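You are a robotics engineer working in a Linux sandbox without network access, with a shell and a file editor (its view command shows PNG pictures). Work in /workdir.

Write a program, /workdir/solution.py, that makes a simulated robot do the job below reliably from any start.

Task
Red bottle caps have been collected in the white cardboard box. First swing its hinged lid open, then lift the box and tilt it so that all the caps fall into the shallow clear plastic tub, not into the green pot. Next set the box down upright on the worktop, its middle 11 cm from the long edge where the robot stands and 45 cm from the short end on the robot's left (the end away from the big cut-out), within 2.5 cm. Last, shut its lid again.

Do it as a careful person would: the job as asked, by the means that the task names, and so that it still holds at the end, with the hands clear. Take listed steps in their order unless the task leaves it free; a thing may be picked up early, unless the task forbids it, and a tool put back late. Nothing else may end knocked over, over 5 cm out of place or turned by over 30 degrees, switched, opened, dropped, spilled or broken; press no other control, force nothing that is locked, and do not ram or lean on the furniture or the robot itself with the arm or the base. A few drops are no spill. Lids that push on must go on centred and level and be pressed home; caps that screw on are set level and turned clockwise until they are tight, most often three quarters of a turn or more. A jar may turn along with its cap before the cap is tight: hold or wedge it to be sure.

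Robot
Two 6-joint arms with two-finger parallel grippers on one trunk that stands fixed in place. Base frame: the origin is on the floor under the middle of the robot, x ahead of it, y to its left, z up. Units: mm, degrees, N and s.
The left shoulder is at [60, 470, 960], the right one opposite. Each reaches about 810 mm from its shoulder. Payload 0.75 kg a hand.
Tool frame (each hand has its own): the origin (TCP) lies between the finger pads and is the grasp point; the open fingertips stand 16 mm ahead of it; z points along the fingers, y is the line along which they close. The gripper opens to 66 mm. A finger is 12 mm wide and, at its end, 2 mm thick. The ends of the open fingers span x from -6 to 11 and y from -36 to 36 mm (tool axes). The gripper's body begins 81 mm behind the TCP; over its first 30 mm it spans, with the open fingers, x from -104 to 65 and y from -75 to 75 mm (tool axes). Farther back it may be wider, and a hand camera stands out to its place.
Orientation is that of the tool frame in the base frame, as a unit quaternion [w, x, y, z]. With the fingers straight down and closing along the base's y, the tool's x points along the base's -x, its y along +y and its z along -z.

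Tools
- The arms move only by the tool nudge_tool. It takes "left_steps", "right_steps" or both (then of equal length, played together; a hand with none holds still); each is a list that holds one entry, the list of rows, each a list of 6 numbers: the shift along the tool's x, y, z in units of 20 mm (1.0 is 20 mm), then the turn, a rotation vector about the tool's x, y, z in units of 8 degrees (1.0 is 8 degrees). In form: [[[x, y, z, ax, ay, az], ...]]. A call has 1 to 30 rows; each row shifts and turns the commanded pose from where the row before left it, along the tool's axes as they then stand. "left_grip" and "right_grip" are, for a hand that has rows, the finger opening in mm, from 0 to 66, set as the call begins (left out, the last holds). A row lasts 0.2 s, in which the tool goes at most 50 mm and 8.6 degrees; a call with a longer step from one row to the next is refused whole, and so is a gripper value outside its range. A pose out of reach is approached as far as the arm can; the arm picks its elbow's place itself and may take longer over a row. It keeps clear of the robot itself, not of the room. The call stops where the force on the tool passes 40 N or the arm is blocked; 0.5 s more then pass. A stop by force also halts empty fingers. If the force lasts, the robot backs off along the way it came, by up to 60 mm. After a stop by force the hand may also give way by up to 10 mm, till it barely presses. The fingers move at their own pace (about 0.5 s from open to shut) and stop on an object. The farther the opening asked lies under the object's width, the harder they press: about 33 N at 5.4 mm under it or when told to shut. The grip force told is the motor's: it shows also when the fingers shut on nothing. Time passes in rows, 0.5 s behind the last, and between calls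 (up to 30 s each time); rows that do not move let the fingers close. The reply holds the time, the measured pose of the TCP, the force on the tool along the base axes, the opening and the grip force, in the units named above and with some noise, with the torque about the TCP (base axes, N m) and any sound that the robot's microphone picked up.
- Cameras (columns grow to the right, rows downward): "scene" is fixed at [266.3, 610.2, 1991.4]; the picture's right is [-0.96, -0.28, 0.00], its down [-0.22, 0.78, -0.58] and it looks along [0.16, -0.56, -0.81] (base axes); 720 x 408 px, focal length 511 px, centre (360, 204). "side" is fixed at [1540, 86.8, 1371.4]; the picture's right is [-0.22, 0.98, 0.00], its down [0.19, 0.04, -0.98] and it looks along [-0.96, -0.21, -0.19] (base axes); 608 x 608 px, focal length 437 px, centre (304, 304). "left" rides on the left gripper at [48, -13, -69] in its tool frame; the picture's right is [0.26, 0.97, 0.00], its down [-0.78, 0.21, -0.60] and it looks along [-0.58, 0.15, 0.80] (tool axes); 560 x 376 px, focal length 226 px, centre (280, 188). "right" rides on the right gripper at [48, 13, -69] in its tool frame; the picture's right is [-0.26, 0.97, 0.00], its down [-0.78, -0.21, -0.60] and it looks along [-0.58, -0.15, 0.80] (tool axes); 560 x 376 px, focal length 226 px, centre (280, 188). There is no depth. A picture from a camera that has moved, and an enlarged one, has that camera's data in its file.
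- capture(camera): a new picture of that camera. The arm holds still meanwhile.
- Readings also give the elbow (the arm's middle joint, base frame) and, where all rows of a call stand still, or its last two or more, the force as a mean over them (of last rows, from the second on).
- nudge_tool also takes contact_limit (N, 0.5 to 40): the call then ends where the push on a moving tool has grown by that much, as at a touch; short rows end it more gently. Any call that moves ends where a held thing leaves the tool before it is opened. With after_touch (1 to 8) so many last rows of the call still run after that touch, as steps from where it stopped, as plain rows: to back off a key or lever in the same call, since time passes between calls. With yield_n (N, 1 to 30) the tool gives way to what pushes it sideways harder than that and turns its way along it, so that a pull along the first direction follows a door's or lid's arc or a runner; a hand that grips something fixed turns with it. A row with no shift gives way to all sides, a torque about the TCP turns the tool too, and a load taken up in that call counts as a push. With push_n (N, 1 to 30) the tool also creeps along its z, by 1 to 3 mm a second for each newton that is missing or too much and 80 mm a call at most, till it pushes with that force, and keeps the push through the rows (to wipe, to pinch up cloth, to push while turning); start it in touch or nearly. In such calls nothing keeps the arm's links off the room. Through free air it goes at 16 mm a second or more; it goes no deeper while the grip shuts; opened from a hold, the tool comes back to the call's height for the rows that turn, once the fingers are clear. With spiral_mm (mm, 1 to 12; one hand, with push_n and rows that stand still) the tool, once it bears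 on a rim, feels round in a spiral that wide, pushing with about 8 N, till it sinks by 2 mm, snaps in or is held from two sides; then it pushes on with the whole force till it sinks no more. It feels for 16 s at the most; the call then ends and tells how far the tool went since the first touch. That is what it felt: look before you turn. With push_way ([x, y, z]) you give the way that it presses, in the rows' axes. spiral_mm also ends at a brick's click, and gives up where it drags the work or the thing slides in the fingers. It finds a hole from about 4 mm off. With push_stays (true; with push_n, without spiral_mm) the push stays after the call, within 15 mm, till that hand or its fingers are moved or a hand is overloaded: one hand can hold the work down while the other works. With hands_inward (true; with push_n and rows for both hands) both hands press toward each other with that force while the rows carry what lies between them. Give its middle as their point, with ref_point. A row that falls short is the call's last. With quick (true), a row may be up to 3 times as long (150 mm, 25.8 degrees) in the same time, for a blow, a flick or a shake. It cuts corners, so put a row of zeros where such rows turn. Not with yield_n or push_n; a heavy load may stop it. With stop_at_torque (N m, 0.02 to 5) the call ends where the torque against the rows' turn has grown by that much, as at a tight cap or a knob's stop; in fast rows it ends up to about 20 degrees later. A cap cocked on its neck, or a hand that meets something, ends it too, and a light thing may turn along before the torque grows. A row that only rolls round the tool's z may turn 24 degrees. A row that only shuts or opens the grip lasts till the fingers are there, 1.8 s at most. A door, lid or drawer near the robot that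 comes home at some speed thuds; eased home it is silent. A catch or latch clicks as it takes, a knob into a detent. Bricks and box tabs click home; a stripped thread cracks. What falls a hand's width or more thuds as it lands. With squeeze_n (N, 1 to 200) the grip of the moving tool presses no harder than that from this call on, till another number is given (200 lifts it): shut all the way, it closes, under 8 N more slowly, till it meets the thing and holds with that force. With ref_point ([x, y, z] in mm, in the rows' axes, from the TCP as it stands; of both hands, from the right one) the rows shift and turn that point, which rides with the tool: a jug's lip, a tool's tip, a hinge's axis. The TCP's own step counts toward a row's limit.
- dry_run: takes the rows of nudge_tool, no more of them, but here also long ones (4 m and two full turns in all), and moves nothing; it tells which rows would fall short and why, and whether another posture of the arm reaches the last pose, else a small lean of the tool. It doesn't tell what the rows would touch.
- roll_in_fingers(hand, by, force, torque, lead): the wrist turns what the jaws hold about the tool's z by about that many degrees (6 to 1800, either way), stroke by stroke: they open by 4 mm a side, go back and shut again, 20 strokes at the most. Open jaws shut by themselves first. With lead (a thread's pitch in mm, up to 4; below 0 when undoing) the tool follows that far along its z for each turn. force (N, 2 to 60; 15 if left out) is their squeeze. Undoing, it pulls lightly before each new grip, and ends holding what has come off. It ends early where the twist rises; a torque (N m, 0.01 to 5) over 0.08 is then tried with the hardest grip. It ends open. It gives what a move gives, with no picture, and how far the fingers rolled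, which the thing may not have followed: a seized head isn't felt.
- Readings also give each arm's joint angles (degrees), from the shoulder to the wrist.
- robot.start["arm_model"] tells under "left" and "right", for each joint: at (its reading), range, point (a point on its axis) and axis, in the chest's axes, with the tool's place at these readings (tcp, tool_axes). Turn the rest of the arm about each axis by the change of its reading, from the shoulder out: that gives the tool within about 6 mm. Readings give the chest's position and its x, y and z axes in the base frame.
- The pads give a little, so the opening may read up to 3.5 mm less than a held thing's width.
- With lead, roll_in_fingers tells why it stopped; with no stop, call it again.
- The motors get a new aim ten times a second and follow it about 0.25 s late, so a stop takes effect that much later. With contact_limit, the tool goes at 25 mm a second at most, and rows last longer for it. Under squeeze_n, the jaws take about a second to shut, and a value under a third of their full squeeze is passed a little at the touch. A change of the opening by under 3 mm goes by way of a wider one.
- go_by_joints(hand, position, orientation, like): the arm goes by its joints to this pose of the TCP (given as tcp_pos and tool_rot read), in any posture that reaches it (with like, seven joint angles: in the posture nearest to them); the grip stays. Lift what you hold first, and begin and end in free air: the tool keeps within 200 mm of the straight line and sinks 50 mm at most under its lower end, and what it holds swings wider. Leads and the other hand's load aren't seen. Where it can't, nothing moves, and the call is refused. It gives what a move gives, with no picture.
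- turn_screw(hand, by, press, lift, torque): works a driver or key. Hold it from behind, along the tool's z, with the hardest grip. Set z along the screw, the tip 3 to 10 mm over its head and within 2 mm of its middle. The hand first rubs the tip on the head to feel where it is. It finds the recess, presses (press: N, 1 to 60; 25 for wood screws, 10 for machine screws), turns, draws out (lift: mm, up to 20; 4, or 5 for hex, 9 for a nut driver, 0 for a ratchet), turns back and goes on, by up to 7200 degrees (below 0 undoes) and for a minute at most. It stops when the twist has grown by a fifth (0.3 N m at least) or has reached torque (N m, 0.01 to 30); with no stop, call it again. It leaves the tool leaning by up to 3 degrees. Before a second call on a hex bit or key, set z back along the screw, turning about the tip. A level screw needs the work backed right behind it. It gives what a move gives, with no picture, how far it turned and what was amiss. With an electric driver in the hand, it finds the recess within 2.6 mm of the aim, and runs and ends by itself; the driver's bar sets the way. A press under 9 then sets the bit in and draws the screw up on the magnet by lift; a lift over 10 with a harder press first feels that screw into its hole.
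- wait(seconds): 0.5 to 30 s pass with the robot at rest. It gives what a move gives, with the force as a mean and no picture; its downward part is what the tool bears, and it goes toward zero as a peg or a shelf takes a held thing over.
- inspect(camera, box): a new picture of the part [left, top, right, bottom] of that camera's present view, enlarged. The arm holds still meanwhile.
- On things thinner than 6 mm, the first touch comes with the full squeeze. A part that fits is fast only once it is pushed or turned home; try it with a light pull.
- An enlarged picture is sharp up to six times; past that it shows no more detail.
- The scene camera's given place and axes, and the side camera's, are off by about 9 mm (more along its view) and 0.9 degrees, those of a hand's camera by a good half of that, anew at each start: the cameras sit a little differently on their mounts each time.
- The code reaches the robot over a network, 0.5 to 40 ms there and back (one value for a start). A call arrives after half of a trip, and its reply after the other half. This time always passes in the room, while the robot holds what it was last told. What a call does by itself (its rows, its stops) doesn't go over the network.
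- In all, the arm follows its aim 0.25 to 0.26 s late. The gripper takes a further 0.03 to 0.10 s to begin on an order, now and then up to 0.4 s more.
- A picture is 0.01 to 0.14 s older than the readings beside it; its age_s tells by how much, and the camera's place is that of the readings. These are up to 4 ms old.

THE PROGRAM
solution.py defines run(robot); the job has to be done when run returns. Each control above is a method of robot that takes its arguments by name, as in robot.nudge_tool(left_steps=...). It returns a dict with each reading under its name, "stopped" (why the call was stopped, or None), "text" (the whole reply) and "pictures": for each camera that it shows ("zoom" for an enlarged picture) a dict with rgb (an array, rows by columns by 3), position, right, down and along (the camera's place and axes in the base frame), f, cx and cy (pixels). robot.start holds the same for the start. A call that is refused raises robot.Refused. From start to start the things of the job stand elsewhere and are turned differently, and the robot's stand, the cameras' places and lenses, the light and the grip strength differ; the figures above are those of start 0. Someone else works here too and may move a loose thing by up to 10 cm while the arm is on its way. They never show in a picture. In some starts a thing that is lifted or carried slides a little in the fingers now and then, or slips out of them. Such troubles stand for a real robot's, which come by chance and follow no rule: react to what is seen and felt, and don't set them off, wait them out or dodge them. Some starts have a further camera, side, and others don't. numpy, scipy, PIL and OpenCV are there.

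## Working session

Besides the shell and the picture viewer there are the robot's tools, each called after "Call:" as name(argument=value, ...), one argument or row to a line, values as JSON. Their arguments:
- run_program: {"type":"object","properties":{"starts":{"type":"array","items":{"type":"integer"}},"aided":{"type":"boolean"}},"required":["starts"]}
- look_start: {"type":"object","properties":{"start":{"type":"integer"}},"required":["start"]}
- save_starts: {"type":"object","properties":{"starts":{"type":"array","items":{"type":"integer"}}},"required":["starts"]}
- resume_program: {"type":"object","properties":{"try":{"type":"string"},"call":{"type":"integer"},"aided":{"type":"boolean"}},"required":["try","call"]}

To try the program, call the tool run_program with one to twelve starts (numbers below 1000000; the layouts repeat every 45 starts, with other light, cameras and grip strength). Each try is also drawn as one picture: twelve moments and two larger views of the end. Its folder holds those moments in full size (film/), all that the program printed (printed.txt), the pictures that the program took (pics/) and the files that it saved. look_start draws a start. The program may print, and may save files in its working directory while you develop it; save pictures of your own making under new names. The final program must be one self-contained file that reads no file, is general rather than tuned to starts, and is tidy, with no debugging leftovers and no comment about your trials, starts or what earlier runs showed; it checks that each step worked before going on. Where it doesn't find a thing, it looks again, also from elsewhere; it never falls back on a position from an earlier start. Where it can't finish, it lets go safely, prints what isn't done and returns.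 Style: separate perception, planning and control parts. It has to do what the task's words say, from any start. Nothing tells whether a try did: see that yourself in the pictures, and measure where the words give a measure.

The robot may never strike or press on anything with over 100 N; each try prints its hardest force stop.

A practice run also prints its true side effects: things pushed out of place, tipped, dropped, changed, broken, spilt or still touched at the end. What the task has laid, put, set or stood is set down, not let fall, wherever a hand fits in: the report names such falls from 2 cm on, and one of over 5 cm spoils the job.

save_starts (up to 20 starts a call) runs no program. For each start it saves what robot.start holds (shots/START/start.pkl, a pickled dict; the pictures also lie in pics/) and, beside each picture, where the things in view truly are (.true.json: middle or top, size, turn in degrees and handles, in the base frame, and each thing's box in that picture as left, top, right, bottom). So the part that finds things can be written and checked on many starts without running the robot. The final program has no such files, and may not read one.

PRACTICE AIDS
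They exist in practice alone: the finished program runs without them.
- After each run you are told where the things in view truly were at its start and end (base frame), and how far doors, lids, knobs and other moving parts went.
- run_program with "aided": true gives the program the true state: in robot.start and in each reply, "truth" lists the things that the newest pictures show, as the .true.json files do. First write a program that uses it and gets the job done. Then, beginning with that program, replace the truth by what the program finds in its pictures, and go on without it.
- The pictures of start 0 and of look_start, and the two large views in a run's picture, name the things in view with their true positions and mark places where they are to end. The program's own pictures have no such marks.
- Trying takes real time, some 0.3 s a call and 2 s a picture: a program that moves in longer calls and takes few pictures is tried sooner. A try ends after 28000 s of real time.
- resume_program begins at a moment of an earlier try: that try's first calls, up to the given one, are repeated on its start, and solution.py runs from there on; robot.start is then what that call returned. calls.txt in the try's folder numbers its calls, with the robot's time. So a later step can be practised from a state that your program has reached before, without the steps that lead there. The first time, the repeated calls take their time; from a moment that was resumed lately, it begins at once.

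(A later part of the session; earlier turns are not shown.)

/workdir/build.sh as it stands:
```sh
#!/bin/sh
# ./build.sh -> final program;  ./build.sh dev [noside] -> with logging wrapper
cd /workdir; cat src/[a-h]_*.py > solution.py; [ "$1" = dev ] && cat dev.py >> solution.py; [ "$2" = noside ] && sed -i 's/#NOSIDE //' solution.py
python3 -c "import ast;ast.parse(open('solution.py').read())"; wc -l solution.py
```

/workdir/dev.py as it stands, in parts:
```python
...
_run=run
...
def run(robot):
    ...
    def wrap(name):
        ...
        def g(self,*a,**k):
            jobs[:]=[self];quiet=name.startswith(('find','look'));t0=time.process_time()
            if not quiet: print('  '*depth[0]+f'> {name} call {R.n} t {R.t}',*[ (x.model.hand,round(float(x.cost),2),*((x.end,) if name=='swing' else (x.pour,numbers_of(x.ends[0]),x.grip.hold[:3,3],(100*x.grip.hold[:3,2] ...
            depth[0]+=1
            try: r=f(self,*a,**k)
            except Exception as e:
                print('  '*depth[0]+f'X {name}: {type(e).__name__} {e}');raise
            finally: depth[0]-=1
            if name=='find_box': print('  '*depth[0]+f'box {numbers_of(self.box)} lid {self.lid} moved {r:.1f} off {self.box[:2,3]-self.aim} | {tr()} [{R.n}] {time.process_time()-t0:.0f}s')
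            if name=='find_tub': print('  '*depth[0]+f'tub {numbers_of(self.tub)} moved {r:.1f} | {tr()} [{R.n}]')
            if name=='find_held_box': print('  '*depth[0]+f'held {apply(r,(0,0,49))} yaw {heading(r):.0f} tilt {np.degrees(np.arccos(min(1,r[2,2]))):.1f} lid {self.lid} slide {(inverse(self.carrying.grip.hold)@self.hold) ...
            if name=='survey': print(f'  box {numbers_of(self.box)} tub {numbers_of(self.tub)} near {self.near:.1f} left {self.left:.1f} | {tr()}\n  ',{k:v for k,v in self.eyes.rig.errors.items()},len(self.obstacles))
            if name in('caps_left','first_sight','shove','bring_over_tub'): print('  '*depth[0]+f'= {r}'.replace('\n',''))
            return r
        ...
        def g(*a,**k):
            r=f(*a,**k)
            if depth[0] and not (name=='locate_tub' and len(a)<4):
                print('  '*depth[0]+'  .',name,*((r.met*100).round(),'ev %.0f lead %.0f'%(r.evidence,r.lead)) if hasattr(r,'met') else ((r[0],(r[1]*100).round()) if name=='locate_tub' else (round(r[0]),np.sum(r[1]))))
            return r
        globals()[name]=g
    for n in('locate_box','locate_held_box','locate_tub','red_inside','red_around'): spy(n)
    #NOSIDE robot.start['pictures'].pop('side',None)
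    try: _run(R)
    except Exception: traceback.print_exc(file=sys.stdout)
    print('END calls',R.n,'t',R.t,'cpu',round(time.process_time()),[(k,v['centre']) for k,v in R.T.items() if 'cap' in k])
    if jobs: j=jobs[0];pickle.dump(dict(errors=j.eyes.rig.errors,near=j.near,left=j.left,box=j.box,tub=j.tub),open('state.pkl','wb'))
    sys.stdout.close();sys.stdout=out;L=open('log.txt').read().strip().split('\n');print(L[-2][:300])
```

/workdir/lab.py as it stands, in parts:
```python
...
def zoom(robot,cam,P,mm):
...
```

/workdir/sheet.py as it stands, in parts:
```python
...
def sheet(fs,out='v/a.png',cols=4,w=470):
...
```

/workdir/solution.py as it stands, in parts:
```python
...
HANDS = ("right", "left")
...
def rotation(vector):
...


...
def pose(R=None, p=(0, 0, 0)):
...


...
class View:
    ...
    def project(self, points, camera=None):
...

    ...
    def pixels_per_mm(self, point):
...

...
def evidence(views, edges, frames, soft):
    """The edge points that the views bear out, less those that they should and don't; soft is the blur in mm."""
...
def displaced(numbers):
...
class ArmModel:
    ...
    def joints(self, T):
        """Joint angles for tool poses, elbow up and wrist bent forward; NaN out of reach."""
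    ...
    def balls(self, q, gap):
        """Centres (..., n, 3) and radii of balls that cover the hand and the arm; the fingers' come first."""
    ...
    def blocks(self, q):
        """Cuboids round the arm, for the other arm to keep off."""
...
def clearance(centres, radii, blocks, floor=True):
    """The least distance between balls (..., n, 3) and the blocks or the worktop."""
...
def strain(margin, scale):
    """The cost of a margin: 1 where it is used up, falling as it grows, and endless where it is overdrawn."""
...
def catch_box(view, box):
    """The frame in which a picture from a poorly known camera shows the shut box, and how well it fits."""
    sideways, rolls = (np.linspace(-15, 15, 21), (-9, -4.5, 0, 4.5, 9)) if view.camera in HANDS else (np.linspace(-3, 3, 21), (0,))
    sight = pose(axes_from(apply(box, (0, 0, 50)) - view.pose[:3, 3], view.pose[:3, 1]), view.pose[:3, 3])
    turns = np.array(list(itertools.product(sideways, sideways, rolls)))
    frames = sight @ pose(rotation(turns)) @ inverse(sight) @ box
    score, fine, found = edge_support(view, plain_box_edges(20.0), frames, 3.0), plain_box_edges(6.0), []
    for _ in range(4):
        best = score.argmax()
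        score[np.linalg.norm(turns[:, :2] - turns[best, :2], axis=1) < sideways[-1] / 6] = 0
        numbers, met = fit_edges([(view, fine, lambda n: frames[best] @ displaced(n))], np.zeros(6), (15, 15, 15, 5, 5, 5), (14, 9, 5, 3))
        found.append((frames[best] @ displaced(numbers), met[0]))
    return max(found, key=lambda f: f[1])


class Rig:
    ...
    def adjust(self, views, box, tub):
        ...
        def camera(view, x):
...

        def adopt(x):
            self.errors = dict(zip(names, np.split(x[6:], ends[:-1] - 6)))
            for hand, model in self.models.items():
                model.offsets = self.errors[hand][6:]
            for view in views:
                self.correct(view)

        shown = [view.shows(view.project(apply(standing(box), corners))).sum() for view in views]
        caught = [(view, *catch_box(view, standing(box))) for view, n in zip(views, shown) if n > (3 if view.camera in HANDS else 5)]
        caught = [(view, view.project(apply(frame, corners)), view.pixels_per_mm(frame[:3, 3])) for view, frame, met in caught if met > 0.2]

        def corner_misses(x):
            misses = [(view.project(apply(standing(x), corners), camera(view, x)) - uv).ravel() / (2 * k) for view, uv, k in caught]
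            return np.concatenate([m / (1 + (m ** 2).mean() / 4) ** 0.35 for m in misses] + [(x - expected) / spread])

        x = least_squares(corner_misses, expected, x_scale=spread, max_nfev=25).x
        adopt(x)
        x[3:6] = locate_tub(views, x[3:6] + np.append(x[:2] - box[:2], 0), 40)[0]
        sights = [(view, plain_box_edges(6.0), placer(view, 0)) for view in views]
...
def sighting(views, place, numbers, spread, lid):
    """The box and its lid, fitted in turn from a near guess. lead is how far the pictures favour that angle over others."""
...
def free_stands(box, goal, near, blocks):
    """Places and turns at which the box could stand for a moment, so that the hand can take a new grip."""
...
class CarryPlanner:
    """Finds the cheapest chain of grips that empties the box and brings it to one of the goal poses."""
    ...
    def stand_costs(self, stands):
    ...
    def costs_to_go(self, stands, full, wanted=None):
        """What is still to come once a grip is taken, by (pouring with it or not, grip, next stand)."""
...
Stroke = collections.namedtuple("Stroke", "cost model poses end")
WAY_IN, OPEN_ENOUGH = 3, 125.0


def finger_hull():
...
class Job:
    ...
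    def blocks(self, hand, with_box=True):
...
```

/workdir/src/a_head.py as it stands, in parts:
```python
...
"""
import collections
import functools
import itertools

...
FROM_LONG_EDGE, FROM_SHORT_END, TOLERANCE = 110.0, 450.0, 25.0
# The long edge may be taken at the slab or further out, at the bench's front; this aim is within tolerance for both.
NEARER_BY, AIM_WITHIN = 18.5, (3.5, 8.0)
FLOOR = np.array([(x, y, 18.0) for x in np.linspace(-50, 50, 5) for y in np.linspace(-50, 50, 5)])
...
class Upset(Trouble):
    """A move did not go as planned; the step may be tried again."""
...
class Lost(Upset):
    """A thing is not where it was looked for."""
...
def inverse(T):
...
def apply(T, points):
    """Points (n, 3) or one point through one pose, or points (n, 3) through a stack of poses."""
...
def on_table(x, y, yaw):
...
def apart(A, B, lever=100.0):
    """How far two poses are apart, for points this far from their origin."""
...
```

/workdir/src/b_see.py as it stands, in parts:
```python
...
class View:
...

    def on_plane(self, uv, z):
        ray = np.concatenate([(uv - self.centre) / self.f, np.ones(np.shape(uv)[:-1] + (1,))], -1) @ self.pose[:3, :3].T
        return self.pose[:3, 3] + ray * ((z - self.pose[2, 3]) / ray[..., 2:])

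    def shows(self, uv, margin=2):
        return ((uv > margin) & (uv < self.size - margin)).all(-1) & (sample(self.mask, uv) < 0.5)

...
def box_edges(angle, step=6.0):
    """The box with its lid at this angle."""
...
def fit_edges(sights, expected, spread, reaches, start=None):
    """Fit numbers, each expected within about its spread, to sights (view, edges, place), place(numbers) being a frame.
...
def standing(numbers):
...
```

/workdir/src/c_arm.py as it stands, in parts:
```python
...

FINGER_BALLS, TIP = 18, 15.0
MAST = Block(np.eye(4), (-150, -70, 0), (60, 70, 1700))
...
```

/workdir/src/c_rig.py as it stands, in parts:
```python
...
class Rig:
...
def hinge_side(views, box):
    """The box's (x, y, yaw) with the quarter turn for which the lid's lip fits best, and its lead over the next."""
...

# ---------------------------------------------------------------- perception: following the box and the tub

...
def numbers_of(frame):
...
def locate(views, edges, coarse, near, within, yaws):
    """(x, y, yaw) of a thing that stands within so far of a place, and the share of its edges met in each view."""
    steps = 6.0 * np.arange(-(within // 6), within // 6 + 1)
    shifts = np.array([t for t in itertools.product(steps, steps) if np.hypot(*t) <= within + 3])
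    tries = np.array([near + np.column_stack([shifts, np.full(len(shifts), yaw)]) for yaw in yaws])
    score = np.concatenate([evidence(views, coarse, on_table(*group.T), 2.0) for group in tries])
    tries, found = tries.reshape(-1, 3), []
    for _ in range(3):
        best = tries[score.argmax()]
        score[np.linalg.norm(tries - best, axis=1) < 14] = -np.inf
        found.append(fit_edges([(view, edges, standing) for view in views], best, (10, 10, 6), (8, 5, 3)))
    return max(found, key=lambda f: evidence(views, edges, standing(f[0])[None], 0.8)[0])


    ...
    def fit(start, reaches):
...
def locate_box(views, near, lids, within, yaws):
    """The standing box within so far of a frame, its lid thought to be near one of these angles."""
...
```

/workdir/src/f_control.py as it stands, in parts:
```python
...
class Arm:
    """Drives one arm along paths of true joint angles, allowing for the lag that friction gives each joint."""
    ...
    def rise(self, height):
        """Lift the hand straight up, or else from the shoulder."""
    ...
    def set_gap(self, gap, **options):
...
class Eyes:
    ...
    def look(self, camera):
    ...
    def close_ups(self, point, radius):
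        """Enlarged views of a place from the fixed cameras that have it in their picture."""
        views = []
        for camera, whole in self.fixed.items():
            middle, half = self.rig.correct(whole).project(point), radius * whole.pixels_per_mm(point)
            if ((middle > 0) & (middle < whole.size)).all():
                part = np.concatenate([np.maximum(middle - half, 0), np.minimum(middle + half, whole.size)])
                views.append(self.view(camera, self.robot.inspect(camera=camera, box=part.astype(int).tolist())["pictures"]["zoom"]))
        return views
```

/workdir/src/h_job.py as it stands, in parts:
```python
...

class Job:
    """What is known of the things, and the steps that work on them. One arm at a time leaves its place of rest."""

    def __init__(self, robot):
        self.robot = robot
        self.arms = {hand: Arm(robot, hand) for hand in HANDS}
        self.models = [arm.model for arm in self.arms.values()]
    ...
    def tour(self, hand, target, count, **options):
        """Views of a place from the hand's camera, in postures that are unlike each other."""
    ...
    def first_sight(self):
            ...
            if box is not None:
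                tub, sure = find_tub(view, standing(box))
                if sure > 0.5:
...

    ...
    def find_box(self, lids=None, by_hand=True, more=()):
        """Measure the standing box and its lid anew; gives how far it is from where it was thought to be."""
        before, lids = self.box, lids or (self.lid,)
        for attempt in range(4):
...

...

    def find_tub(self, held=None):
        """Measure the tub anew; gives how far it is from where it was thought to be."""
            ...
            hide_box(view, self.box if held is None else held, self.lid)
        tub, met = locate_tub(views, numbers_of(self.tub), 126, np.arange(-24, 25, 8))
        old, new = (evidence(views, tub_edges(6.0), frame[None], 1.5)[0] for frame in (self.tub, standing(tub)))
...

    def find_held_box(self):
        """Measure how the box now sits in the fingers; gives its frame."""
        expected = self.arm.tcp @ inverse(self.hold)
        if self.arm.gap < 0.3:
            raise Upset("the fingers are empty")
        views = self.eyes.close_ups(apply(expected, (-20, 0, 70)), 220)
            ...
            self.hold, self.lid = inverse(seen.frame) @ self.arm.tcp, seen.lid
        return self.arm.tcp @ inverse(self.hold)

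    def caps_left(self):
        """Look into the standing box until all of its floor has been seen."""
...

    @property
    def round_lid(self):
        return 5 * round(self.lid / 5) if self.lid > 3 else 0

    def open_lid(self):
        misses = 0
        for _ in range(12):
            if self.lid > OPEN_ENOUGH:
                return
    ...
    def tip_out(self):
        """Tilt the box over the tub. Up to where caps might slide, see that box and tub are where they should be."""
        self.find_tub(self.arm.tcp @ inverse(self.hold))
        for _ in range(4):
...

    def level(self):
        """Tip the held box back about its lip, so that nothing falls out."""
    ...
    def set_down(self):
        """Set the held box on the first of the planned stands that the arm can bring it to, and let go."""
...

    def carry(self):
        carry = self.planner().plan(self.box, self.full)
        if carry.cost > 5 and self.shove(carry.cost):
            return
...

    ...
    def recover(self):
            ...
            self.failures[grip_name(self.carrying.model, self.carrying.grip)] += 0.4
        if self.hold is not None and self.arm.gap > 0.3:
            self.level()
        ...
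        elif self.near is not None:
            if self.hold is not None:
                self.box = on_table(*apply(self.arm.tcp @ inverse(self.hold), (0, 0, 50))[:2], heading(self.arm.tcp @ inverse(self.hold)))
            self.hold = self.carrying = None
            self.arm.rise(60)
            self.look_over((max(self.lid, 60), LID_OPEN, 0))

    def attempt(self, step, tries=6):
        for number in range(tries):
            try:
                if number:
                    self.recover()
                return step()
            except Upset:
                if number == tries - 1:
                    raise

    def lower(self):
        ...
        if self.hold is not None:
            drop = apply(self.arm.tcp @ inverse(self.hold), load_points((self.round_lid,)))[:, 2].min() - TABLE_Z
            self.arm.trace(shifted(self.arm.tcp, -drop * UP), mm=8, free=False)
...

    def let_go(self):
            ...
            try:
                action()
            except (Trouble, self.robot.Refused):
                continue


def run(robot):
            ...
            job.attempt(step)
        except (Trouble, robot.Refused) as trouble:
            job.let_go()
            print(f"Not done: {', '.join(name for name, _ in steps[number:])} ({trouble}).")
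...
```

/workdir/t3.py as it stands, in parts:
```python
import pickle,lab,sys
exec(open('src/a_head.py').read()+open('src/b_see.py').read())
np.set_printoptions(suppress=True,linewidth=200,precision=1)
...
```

```bash
cd /workdir && python3 - <<'E'
def sub(f,a,b):
    s=open(f).read();assert s.count(a)==1,(f,a,s.count(a));open(f,'w').write(s.replace(a,b))
sub('src/a_head.py',"# The long edge may be taken at the slab or further out, at the bench's front; this aim is within tolerance for both.\n",
 "# The box is aimed this much nearer to the long edge, and accepted so close to that aim that it stays within tolerance.\n")
sub('src/c_rig.py','''    steps = 6.0 * np.arange(-(within // 6), within // 6 + 1)
    shifts = np.array([t for t in itertools.product(steps, steps) if np.hypot(*t) <= within + 3])
''','''    step = max(6.0, within / 28)
    steps = step * np.arange(-(within // step), within // step + 1)
    shifts = np.array([t for t in itertools.product(steps, steps) if np.hypot(*t) <= within + 3])
''')
sub('src/c_rig.py',"on_table(*group.T), 2.0) for group","on_table(*group.T), step / 3) for group")
f='src/f_control.py'
sub(f,'''            if ((middle > 0) & (middle < whole.size)).all():
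''','''            if camera == "scene" or ((middle > 0) & (middle < whole.size)).all():
                middle = np.clip(middle, 0, whole.size)
''')
sub(f,'''    @property
    def tcp(self):
        return self.model.tcp(self.angles)
''','''    @property
    def tcp(self):
        return self.model.tcp(self.angles)

    @property
    def pinching(self):
        return self.gap > 0.3
''')
f='src/h_job.py'
s=open(f).read();a,b=s.index("        before, lids = self.box, lids or"),s.index("    def find_tub(")
s=s[:a]+'''        before, lids, wide = self.box, lids or (self.lid,), False
        for _ in range(4):
            radius, within, yaws = (430, 260, np.arange(-180, 180, 10)) if wide else (220, 126, NEAR_YAWS)
            views = self.eyes.close_ups(apply(self.box, (-20 * (max(lids) > 90), 0, 70)), radius) + list(more)
            views += [self.eyes.look(self.arm.hand)] if by_hand else []
            seen = locate_box(views, self.box, lids, within, yaws)
            found, shift = seen.met.max() > 0.3, np.linalg.norm((seen.frame - self.box)[:3, 3])
            if found:
                self.box, self.lid, self.lid_clear = seen.frame, seen.lid, seen.lead > 12
            if found and shift < 40 and not wide:
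                return apart(before, self.box)
            if wide and not found:
                break
            wide = not found
        raise Lost("the box is not to be seen standing upright")

    def look_over(self, lids=None):
        """Find the box; while it is hidden or the lid's angle is in doubt, add views from further places."""
        views, found = [], False
        for view in itertools.chain([None], self.tour(self.arm.hand, apply(self.box, (-30, 0, 110)), 3, rises=(25, 40, 55))):
            views += [view] if view else []
            try:
                self.find_box(lids, by_hand=not views, more=views)
            except Lost:
                continue
            found = True
            if self.lid_clear:
                break
        if not found:
            raise Lost("the box is not to be seen standing upright from any side")

'''+s[b:]
open(f,'w').write(s)
sub(f,"numbers_of(self.tub), 126, np.arange(-24, 25, 8))","numbers_of(self.tub), 126, NEAR_YAWS)")
sub(f,'''class Job:
''','''NEAR_YAWS = np.arange(-24, 25, 8)


class Job:
''')
sub(f,'''        expected = self.arm.tcp @ inverse(self.hold)
        if self.arm.gap < 0.3:
''','''        expected = self.held_box
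        if not self.arm.pinching:
''')
sub(f,'''        return self.arm.tcp @ inverse(self.hold)

    def caps_left''','''        return self.held_box

    def caps_left''')
sub(f,'''    def find_held_box(self):''','''    @property
    def held_box(self):
        return self.arm.tcp @ inverse(self.hold)

    def find_held_box(self):''')
sub(f,"self.find_tub(self.arm.tcp @ inverse(self.hold))","self.find_tub(self.held_box)")
sub(f,"drop = apply(self.arm.tcp @ inverse(self.hold), load_points","drop = apply(self.held_box, load_points")
sub(f,'''    def carry(self):
''','''    def carry(self):
        self.find_tub()
''')
s=open(f).read();a,b=s.index("        if self.hold is not None and self.arm.gap > 0.3:"),s.index("    def attempt(")
s=s[:a]+'''        if self.hold is not None:
            self.arm.set_gap(0.0)
            if self.arm.pinching:
                self.level()
                self.set_down()
                return
            hinge = self.held_box[:3, 1]
            self.box = on_table(*apply(self.held_box, (0, 0, 50))[:2], np.degrees(np.arctan2(-hinge[0], hinge[1])))
        self.hold = self.carrying = None
        if self.near is not None:
            self.arm.rise(60)
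            self.look_over((self.lid, 0 if self.lid > 60 else 140))

'''+s[b:]
s=s.replace('''        except (Trouble, robot.Refused) as trouble:
            job.let_go()''','''        except Exception as trouble:
            job.let_go()''').replace('''            try:
                action()
            except (Trouble, self.robot.Refused):
                continue
''','''            with contextlib.suppress(Exception):
                action()
''')
open(f,'w').write(s)
sub('src/a_head.py',"import collections\n","import collections\nimport contextlib\n")
s=open('dev.py').read()
s=s.replace("print('  '*depth[0]+f'X {name}: {type(e).__name__} {e}');raise","print('  '*depth[0]+f'X {name}: {type(e).__name__} {str(e)[:110]}');isinstance(e,Trouble) or traceback.print_exc(file=sys.stdout);raise")
open('dev.py','w').write(s)
E
./build.sh dev && python3 - <<'E'
s=open('/workdir/solution.py').read()
s=s.replace("    try: _run(R)\n","""    n=[0];f0=Arm.follow
    def follow(self,path,**k):
        j=jobs[0] if jobs else None
        if j and j.hold is not None and k.get('mm')==20 and n[0] in(0,1):
            n[0]+=1;path=np.asarray(path);f0(self,path[:max(2,len(path)//(5 if n[0]==1 else 3))],**k);print('TEST DROP',j.held_box[:3,2:])
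            if n[0]==1: self.set_gap(12.);raise Upset('test drop')
        return f0(self,path,**k)
    Arm.follow=follow
    try: _run(R)
""")
open('/workdir/solution.py','w').write(s)
E
python3 -m pyflakes solution.py 2>&1 | head
```

```text
1926 solution.py
python3.13: No module named pyflakes
```

Call:
run_program(
  starts=[187,188,195],
  aided=true,
)

```text
start 187: the program ran to its end; ended at 705 s after 208 calls; force stops 0; side effects: none; picture: runs/026_start187/film.png
truly, at the start (base frame, mm): white hinge box lid middle [417.0, -53.0, 1020.0], turned to -0.0 degrees (shut 0.0, open 150.0); white hinge box middle [420.0, -53.0, 969.0], turned -90.0 degrees; plastic drip tub middle [414.0, 126.0, 945.0], turned 150.0 degrees; near worktop back strip top [393.0, -305.0, 920.0], turned 90.0 degrees; empty parts tub middle [500.0, -373.0, 955.0], turned 90.0 degrees
truly, at the end (base frame, mm): white hinge box lid middle [582.0, -60.0, 1079.0], turned to 148.1 degrees (shut 0.0, open 150.0); white hinge box middle [438.0, -41.0, 993.0], turned -84.0 degrees; plastic drip tub middle [414.0, 126.0, 945.0], turned 150.0 degrees; near worktop back strip top [393.0, -305.0, 920.0], turned 90.0 degrees; empty parts tub middle [500.0, -373.0, 955.0], turned 90.0 degrees
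truly, parts that move: white hinge box lid turns from 0 (shut) to 150 (open) degrees: -0 at the start, -0 to 148.1 on the way, 148.1 at the end; pull-out oak board slides from 0 (shut) to 300 (open) mm: 0 at the start, 0 to 0 on the way, 0 at the end
Not done: pour the caps out, set the box down at its place, shut the lid, get every cap into the tub (the box is not to be seen standing upright from any side).

start 188: the program ran to its end; ended at 262 s after 196 calls; force stops 0; side effects: none; picture: runs/026_start188/film.png
truly, at the start (base frame, mm): white hinge box lid middle [544.0, 25.0, 1020.0], turned to -0.0 degrees (shut 0.0, open 150.0); white hinge box middle [544.0, 28.0, 969.0], turned 0.0 degrees; plastic drip tub middle [403.0, 253.0, 945.0], turned -118.0 degrees; near worktop back strip top [443.0, -155.0, 920.0], turned 90.0 degrees; empty parts tub middle [601.0, -270.0, 955.0], turned 90.0 degrees
truly, at the end (base frame, mm): white hinge box lid middle [409.0, -5.0, 1020.0], turned to -0.0 degrees (shut 0.0, open 150.0); white hinge box middle [409.0, -2.0, 969.0], turned 0.0 degrees; plastic drip tub middle [403.0, 252.0, 945.0], turned -117.0 degrees; brush wash bottle cap middle [368.0, 252.0, 932.0], turned -144.0 degrees; brush wash bottle cap middle [348.0, 220.0, 932.0], turned 69.0 degrees; near worktop back strip top [443.0, -155.0, 920.0], turned 90.0 degrees; empty parts tub middle [601.0, -270.0, 955.0], turned 90.0 degrees
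truly, parts that move: white hinge box lid turns from 0 (shut) to 150 (open) degrees: -0 at the start, -0 to 150 on the way, -0 at the end; pull-out oak board slides from 0 (shut) to 300 (open) mm: 0 at the start, 0 to 0 on the way, 0 at the end
Done: the caps are in the tub, and the box stands shut at its place.

start 195: the program ran to its end; ended at 207 s after 157 calls; force stops 0; side effects: none; picture: runs/026_start195/film.png
truly, at the start (base frame, mm): white hinge box lid middle [467.0, -62.0, 1020.0], turned to -0.0 degrees (shut 0.0, open 150.0); white hinge box middle [470.0, -62.0, 969.0], turned -90.0 degrees; plastic drip tub middle [386.0, 147.0, 945.0], turned 3.0 degrees; near worktop back strip top [443.0, -355.0, 920.0], turned 90.0 degrees; empty parts tub middle [550.0, -382.0, 955.0], turned 90.0 degrees
truly, at the end (base frame, mm): white hinge box lid middle [406.0, -199.0, 1020.0], turned to -0.0 degrees (shut 0.0, open 150.0); white hinge box middle [406.0, -202.0, 969.0], turned -180.0 degrees; plastic drip tub middle [384.0, 150.0, 945.0], turned 2.0 degrees; brush wash bottle cap middle [329.0, 180.0, 932.0], turned 17.0 degrees; brush wash bottle cap middle [379.0, 138.0, 932.0], turned 60.0 degrees; near worktop back strip top [443.0, -355.0, 920.0], turned 90.0 degrees; empty parts tub middle [550.0, -382.0, 955.0], turned 90.0 degrees
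truly, parts that move: white hinge box lid turns from 0 (shut) to 150 (open) degrees: -0 at the start, -0 to 150 on the way, -0 at the end; pull-out oak board slides from 0 (shut) to 300 (open) mm: 0 at the start, 0 to 0 on the way, 0 at the end
Done: the caps are in the tub, and the box stands shut at its place.
```

```bash
cd /workdir; python3 score.py 026 | cut -c1-200; for s in 187 188 195; do grep -A9 -m1 'TEST DROP' runs/026_start$s/log.txt | grep -v '^ *\. ' | sed 's/  */ /g' | cut -c1-170; done; ls runs/026_start187/film | tr '\n' ' '
```

```text
187 (7) ysPTRRRRRL mark 132 words 111 moved tub slide 1/0 side {'Upset test drop', 'Lost the box is not to be seen standing upright', 'Lost the box is not to be seen standing upright from any side'} N
188 (8) yssPRPTs mark 19 words 17 moved 15.4 tub slide 25/7 side {'Upset test drop'} Done: th t 260.2 cpu 50
195 (15) ysPTRPTs mark 16 words 20 moved 28.0 tub slide 4/1 side {'Upset test drop'} Done: th t 205.9 cpu 38
TEST DROP [[ -0.1 434.4]
 [ 0. -38.6]
 [ 1. 992.6]]
 X bring_over_tub: Upset test drop
 X tip_out: Upset test drop
> recover call 76 t 120.7
 X find_box: Lost the box is not to be seen standing upright
TEST DROP [[ 0. 521.2]
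 [ 0. 40.3]
 [ 1. 947.5]]
 X set_down: Upset test drop
> recover call 91 t 156.8
 > level call 92 t 158.2
 > set_down call 92 t 158.2
 held [522.8 37.4 976.3] yaw -90 tilt 7.9 lid 140.0 slide [ 19. -0.3 -17.7] [0.7 7. 0.5] gap 1.7 | TRUE [522.0, 42.0, 969.0] yaw -90 tilt 0 lid 150.0 tub [403.0, 253.0] [
TEST DROP [[ -0. 496.6]
TEST DROP [[ -0.1 480.5]
 [ 0. -44.2]
 [ 1. 992.9]]
 X bring_over_tub: Upset test drop
 X tip_out: Upset test drop
> recover call 76 t 118.1
 box [ 492.8 -37.6 -169.6] lid 150.0 moved 28.0 off [ 86.4 165.7] | TRUE [491.0, -36.0, 969.0] yaw -170 tilt 0 lid 150.0 tub [386.0, 147.0] [81] 3s
> open_lid call 81 t 121.0
00_0s.png 01_17s.png 02_44s.png 03_64s.png 04_83s.png 05_110s.png 06_168s.png 07_261s.png 08_380s.png 09_475s.png 10_595s.png 11_705s.png 
```

```bash
cd /workdir && python3 - <<'E'
import glob
from sheet import sheet
fs=sorted(glob.glob('runs/026_start187/pics/*zoom.png'));n=[f for f in fs if int(f.split('/')[-1][:3])>84][:2]
sheet(n+['runs/026_start187/film/11_705s.png'],cols=3,w=400)
E
```

```text
(no output)
```

View /workdir/v/a.png

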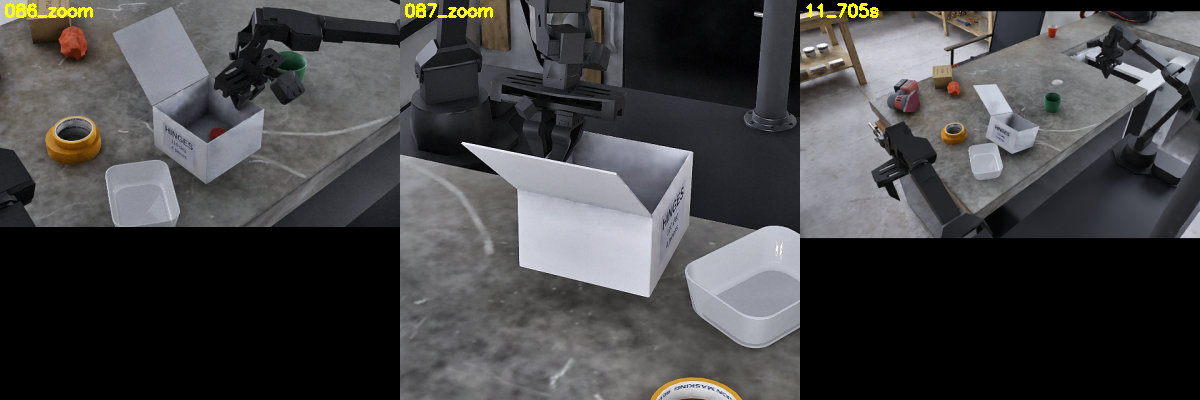

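```bash
cd /workdir && python3 - <<'E'
import glob
from sheet import sheet
fs=sorted(glob.glob('runs/026_start187/pics/*zoom.png'));sheet(fs[-4:-2],cols=2,w=480)
E
```

```text
(no output)
```

View /workdir/v/a.png

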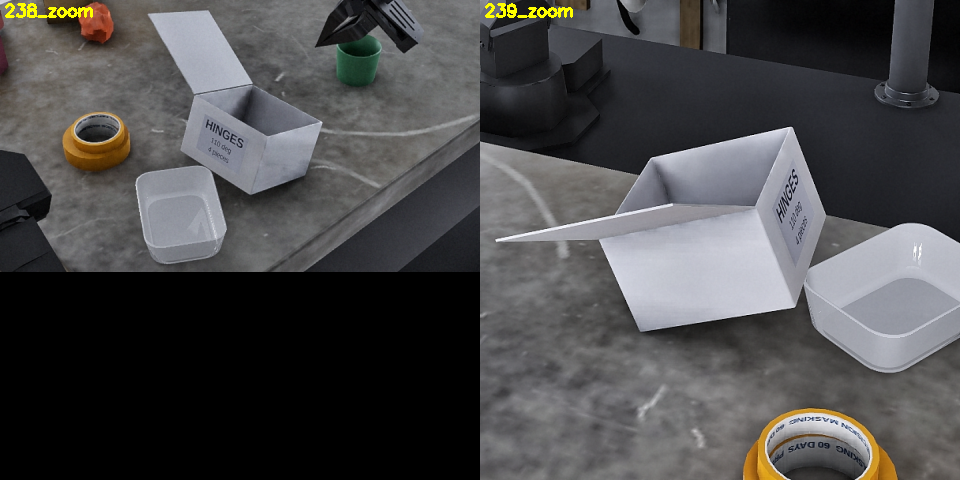

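```bash
cd /workdir && ./build.sh && python3 - <<'E'
import ast,re,collections
src=open('solution.py').read();t=ast.parse(src)
words=collections.Counter(re.findall(r'[A-Za-z_]\w*',src))
defs=set()
for n in ast.walk(t):
    if isinstance(n,(ast.FunctionDef,ast.ClassDef)): defs.add(n.name)
    if isinstance(n,ast.Name) and isinstance(n.ctx,ast.Store): defs.add(n.id)
    if isinstance(n,ast.Attribute) and isinstance(n.ctx,ast.Store): defs.add(n.attr)
    if isinstance(n,ast.arg): defs.add(n.arg)
    if isinstance(n,ast.alias): defs.add(n.asname or n.name)
print('once:',[d for d in defs if words[d]<2])
for f in ast.walk(t):
    if isinstance(f,ast.FunctionDef):
        st={n.id for n in ast.walk(f) if isinstance(n,ast.Name) and isinstance(n.ctx,ast.Store)}|{a.arg for a in f.args.args}
        ld={n.id for n in ast.walk(f) if isinstance(n,ast.Name) and isinstance(n.ctx,ast.Load)}
        u=st-ld-{'_','self'}
        if u: print(f.name,u)
L=src.split('\n');print('long',sum(len(l)>130 for l in L),max(map(len,L)))
print([i for i in range(len(L)-3) if L[i]==L[i+1]==L[i+2]==''],[(i,l) for i,l in enumerate(L) if l.startswith('# ---') and (L[i-1] or L[i-2])])
print([l for l in L if '#' in l and not l.startswith('# ---')])
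E
grep -n 'near=None\|near is not None\|hinge_side\|\*\*options' solution.py
```

```text
1868 solution.py
once: ['on_plane', 'FINGER_BALLS']
long 17 144
[] []
['# The box is aimed this much nearer to the long edge, and accepted so close to that aim that it stays within tolerance.', '    # ---- room', '    # ---- looking', '    # ---- the lid', '    # ---- the box', '    # ---- when something goes wrong']
439:def find_tub(view, box, near=None):
443:    if near is not None:
707:        x[:3] = hinge_side(views, x[:3])[0]
715:def hinge_side(views, box):
1314:    def follow(self, path, mm=26.0, degrees=7.0, grip=None, free=True, **options):
1330:            self.take(self.robot.nudge_tool(**{self.hand + "_steps": [part.tolist()]}, **options))
1338:    def trace(self, poses, **options):
1339:        self.follow(self.model.joints(np.asarray(poses)), **options)
1350:    def go(self, goal, blocks, **options):
1360:        self.follow(path, mm=34, degrees=7.5, **options)
1367:    def set_gap(self, gap, **options):
1369:        self.take(self.robot.nudge_tool(**{self.hand + "_steps": still, self.hand + "_grip": gap}, **options))
1433:    def go(self, hand, posture, **options):
1437:        self.arm.go(posture, self.blocks(hand), **options)
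1441:    def tour(self, hand, target, count, **options):
1443:        postures = viewpoints(self.arms[hand].model, target, self.blocks(hand), **options)[0]
1828:        if self.near is not None:
```

```bash
cd /workdir && python3 - <<'E'
def sub(f,a,b):
    s=open(f).read();assert s.count(a)==1,(f,a,s.count(a));open(f,'w').write(s.replace(a,b))
f='src/b_see.py';s=open(f).read();a,b=s.index('    def on_plane('),s.index('    def shows(');open(f,'w').write(s[:a]+s[b:])
sub(f,'def find_tub(view, box, near=None):','def find_tub_beside(view, box):')
sub(f,'''    if near is not None:
        keep &= np.linalg.norm(spots[:, :2] - near, axis=1) < 140
''','')
sub('src/h_job.py','find_tub(view, standing(box))','find_tub_beside(view, standing(box))')
sub('src/c_arm.py','FINGER_BALLS, TIP = 18, 15.0','TIP = 15.0')
f='src/c_rig.py'
sub(f,'hinge_side(views, x[:3])[0]','hinge_side(views, x[:3])')
s=open(f).read();a,b=s.index('def hinge_side('),s.index('# ---------------------------------------------------------------- perception: following')
open(f,'w').write(s[:a]+'''def hinge_side(views, box):
    """The box's (x, y, yaw) with the quarter turn for which the lid's lip fits best."""
    sights = [(view, box_edges(0.0), standing) for view in views]
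    fits = [fit_edges(sights, box + (0, 0, 90 * quarter), (1, 1, 0.5), (3,)) for quarter in range(4)]
    return max(fits, key=lambda fit: fit[1].mean())[0]


'''+s[b:])
sub('src/f_control.py','def set_gap(self, gap, **options):','def set_gap(self, gap):')
sub('src/f_control.py','self.hand + "_grip": gap}, **options))','self.hand + "_grip": gap}))')
E
grep -n '.\{131,\}' src/*.py
```

```text
src/b_see.py:182:    places = uv[:, None, None] + across[:, None, None] * normal[:, None, None] + np.arange(-3, 4, 1.5)[:, None] * way[:, None, None]
src/c_arm.py:148:    distance, rise, around, roll = np.array(list(itertools.product(distances, rises, range(0, 360, 30), range(0, 360, 30))), float).T
src/c_rig.py:11:    sideways, rolls = (np.linspace(-15, 15, 21), (-9, -4.5, 0, 4.5, 9)) if view.camera in HANDS else (np.linspace(-3, 3, 21), (0,))
src/c_rig.py:19:        numbers, met = fit_edges([(view, fine, lambda n: frames[best] @ displaced(n))], np.zeros(6), (15, 15, 15, 5, 5, 5), (14, 9, 5, 3))
src/c_rig.py:74:        caught = [(view, *catch_box(view, standing(box))) for view, n in zip(views, shown) if n > (3 if view.camera in HANDS else 5)]
src/c_rig.py:75:        caught = [(view, view.project(apply(frame, corners)), view.pixels_per_mm(frame[:3, 3])) for view, frame, met in caught if met > 0.2]
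src/c_rig.py:78:            misses = [(view.project(apply(standing(x), corners), camera(view, x)) - uv).ravel() / (2 * k) for view, uv, k in caught]
src/c_rig.py:154:    return max((sighting(views, standing, numbers, (8, 8, 5), lid) for numbers, lid in zip(found, lids)), key=lambda s: s.evidence)
src/c_rig.py:165:    score = evidence(views, box_edges(lid, 16.0), expected @ grip @ pose(rotation(tries[:, 3:]), tries[:, :3]) @ inverse(grip), 2.0)
src/d_plan.py:185:        return (self.stand_costs(boxes) + self.costs_to_go(np.concatenate([self.goals, self.stops]), full).min((0, 2))[:, None]).min(0)
src/e_lid.py:57:    for azimuth, dips, across, radius in itertools.product(range(0, 360, 15), ((15, 25), (25, 25), (25, 45), (35, 35), (45, 45), (35, 60)),
src/e_lid.py:87:            cost = cost[able] + strain(clearance(*model.balls(model.joints(box @ strokes[able]), 0.0), blocks[model.hand]).min(-1) - 8, 10)
src/f_control.py:131:                views.append(self.view(camera, self.robot.inspect(camera=camera, box=part.astype(int).tolist())["pictures"]["zoom"]))
src/h_job.py:92:        views = [view for view, share in zip(views, met.max(0)) if share > 0.25] + [self.eyes.look(camera) for camera in self.eyes.fixed]
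src/h_job.py:274:        return CarryPlanner(self.models, lid, self.tub, goals, costs, free_stands(self.box, self.aim, self.near, things), blocks, self.failures)
src/h_job.py:464:             ("set the box down at its place", job.place_box), ("shut the lid", job.finish), ("get every cap into the tub", job.check_caps)]
```

```bash
cd /workdir && python3 - <<'E'
def sub(f,a,b):
    f='src/'+f+'.py';s=open(f).read();assert s.count(a)==1,(f,a,s.count(a));open(f,'w').write(s.replace(a,b))
sub('b_see','''    places = uv[:, None, None] + across[:, None, None] * normal[:, None, None] + np.arange(-3, 4, 1.5)[:, None] * way[:, None, None]
''','''    places = uv[:, None, None] + across[:, None, None] * normal[:, None, None]
    places = places + np.arange(-3, 4, 1.5)[:, None] * way[:, None, None]
''')
sub('c_arm','''    distance, rise, around, roll = np.array(list(itertools.product(distances, rises, range(0, 360, 30), range(0, 360, 30))), float).T
''','''    circle = range(0, 360, 30)
    distance, rise, around, roll = np.array(list(itertools.product(distances, rises, circle, circle)), float).T
''')
sub('c_rig','''    sideways, rolls = (np.linspace(-15, 15, 21), (-9, -4.5, 0, 4.5, 9)) if view.camera in HANDS else (np.linspace(-3, 3, 21), (0,))
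''','''    span, rolls = (15, (-9, -4.5, 0, 4.5, 9)) if view.camera in HANDS else (3, (0,))
    sideways = np.linspace(-span, span, 21)
''')
sub('c_rig','< sideways[-1] / 6]','< span / 6]')
sub('c_rig','''        numbers, met = fit_edges([(view, fine, lambda n: frames[best] @ displaced(n))], np.zeros(6), (15, 15, 15, 5, 5, 5), (14, 9, 5, 3))
''','''        sights = [(view, fine, lambda n: frames[best] @ displaced(n))]
        numbers, met = fit_edges(sights, np.zeros(6), (15, 15, 15, 5, 5, 5), (14, 9, 5, 3))
''')
sub('c_rig','''        shown = [view.shows(view.project(apply(standing(box), corners))).sum() for view in views]
        caught = [(view, *catch_box(view, standing(box))) for view, n in zip(views, shown) if n > (3 if view.camera in HANDS else 5)]
        caught = [(view, view.project(apply(frame, corners)), view.pixels_per_mm(frame[:3, 3])) for view, frame, met in caught if met > 0.2]
''','''        caught = []
        for view in views:
            if view.shows(view.project(apply(standing(box), corners))).sum() > (3 if view.camera in HANDS else 5):
                frame, met = catch_box(view, standing(box))
                if met > 0.2:
                    caught.append((view, view.project(apply(frame, corners)), view.pixels_per_mm(frame[:3, 3])))
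''')
sub('c_rig','''            misses = [(view.project(apply(standing(x), corners), camera(view, x)) - uv).ravel() / (2 * k) for view, uv, k in caught]
''','''            points = apply(standing(x), corners)
            misses = [(view.project(points, camera(view, x)) - uv).ravel() / (2 * scale) for view, uv, scale in caught]
''')
sub('c_rig','''    return max((sighting(views, standing, numbers, (8, 8, 5), lid) for numbers, lid in zip(found, lids)), key=lambda s: s.evidence)
''','''    sightings = [sighting(views, standing, numbers, (8, 8, 5), lid) for numbers, lid in zip(found, lids)]
    return max(sightings, key=lambda s: s.evidence)
''')
sub('c_rig','''    score = evidence(views, box_edges(lid, 16.0), expected @ grip @ pose(rotation(tries[:, 3:]), tries[:, :3]) @ inverse(grip), 2.0)
''','''    frames = expected @ grip @ pose(rotation(tries[:, 3:]), tries[:, :3]) @ inverse(grip)
    score = evidence(views, box_edges(lid, 16.0), frames, 2.0)
''')
sub('d_plan','''        return (self.stand_costs(boxes) + self.costs_to_go(np.concatenate([self.goals, self.stops]), full).min((0, 2))[:, None]).min(0)
''','''        ahead = self.costs_to_go(np.concatenate([self.goals, self.stops]), full).min((0, 2))
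        return (self.stand_costs(boxes) + ahead[:, None]).min(0)
''')
sub('e_lid','''    for azimuth, dips, across, radius in itertools.product(range(0, 360, 15), ((15, 25), (25, 25), (25, 45), (35, 35), (45, 45), (35, 60)),
                                                           (-52, -26, 0, 26, 52), (125, 95)):
''','''    for azimuth, dips, across, radius in itertools.product(range(0, 360, 15), DIPS, (-52, -26, 0, 26, 52), (125, 95)):
''')
sub('e_lid','WAY_IN, OPEN_ENOUGH = 3, 125.0\n','WAY_IN, OPEN_ENOUGH = 3, 125.0\nDIPS = ((15, 25), (25, 25), (25, 45), (35, 35), (45, 45), (35, 60))\n')
sub('e_lid','''            cost = cost[able] + strain(clearance(*model.balls(model.joints(box @ strokes[able]), 0.0), blocks[model.hand]).min(-1) - 8, 10)
''','''            room = clearance(*model.balls(model.joints(box @ strokes[able]), 0.0), blocks[model.hand]).min(-1)
            cost = cost[able] + strain(room - 8, 10)
''')
sub('f_control','''                views.append(self.view(camera, self.robot.inspect(camera=camera, box=part.astype(int).tolist())["pictures"]["zoom"]))
''','''                reply = self.robot.inspect(camera=camera, box=part.astype(int).tolist())
                views.append(self.view(camera, reply["pictures"]["zoom"]))
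''')
sub('h_job','''if share > 0.25] + [self.eyes.look(camera) for camera in self.eyes.fixed]
''','''if share > 0.25]
        views += [self.eyes.look(camera) for camera in self.eyes.fixed]
''')
sub('h_job','''        return CarryPlanner(self.models, lid, self.tub, goals, costs, free_stands(self.box, self.aim, self.near, things), blocks, self.failures)
''','''        stops = free_stands(self.box, self.aim, self.near, things)
        return CarryPlanner(self.models, lid, self.tub, goals, costs, stops, blocks, self.failures)
''')
sub('h_job','''job.place_box), ("shut the lid", job.finish), ("get every cap into the tub", job.check_caps)]''','''job.place_box), ("shut the lid", job.finish),
             ("see every cap in the tub", job.check_caps)]''')
E
./build.sh && grep -c truth solution.py; grep -n 'open(\|pickle\|print(' solution.py; cp solution.py final_v1.py; python3 -c "print([(s,s%45) for s in range(1001,1400,37)])"
```

```text
1875 solution.py
0
1873:            print(f"Not done: {', '.join(name for name, _ in steps[number:])} ({trouble}).")
1875:    print("Done: the caps are in the tub, and the box stands shut at its place.")
[(1001, 11), (1038, 3), (1075, 40), (1112, 32), (1149, 24), (1186, 16), (1223, 8), (1260, 0), (1297, 37), (1334, 29), (1371, 21)]
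```

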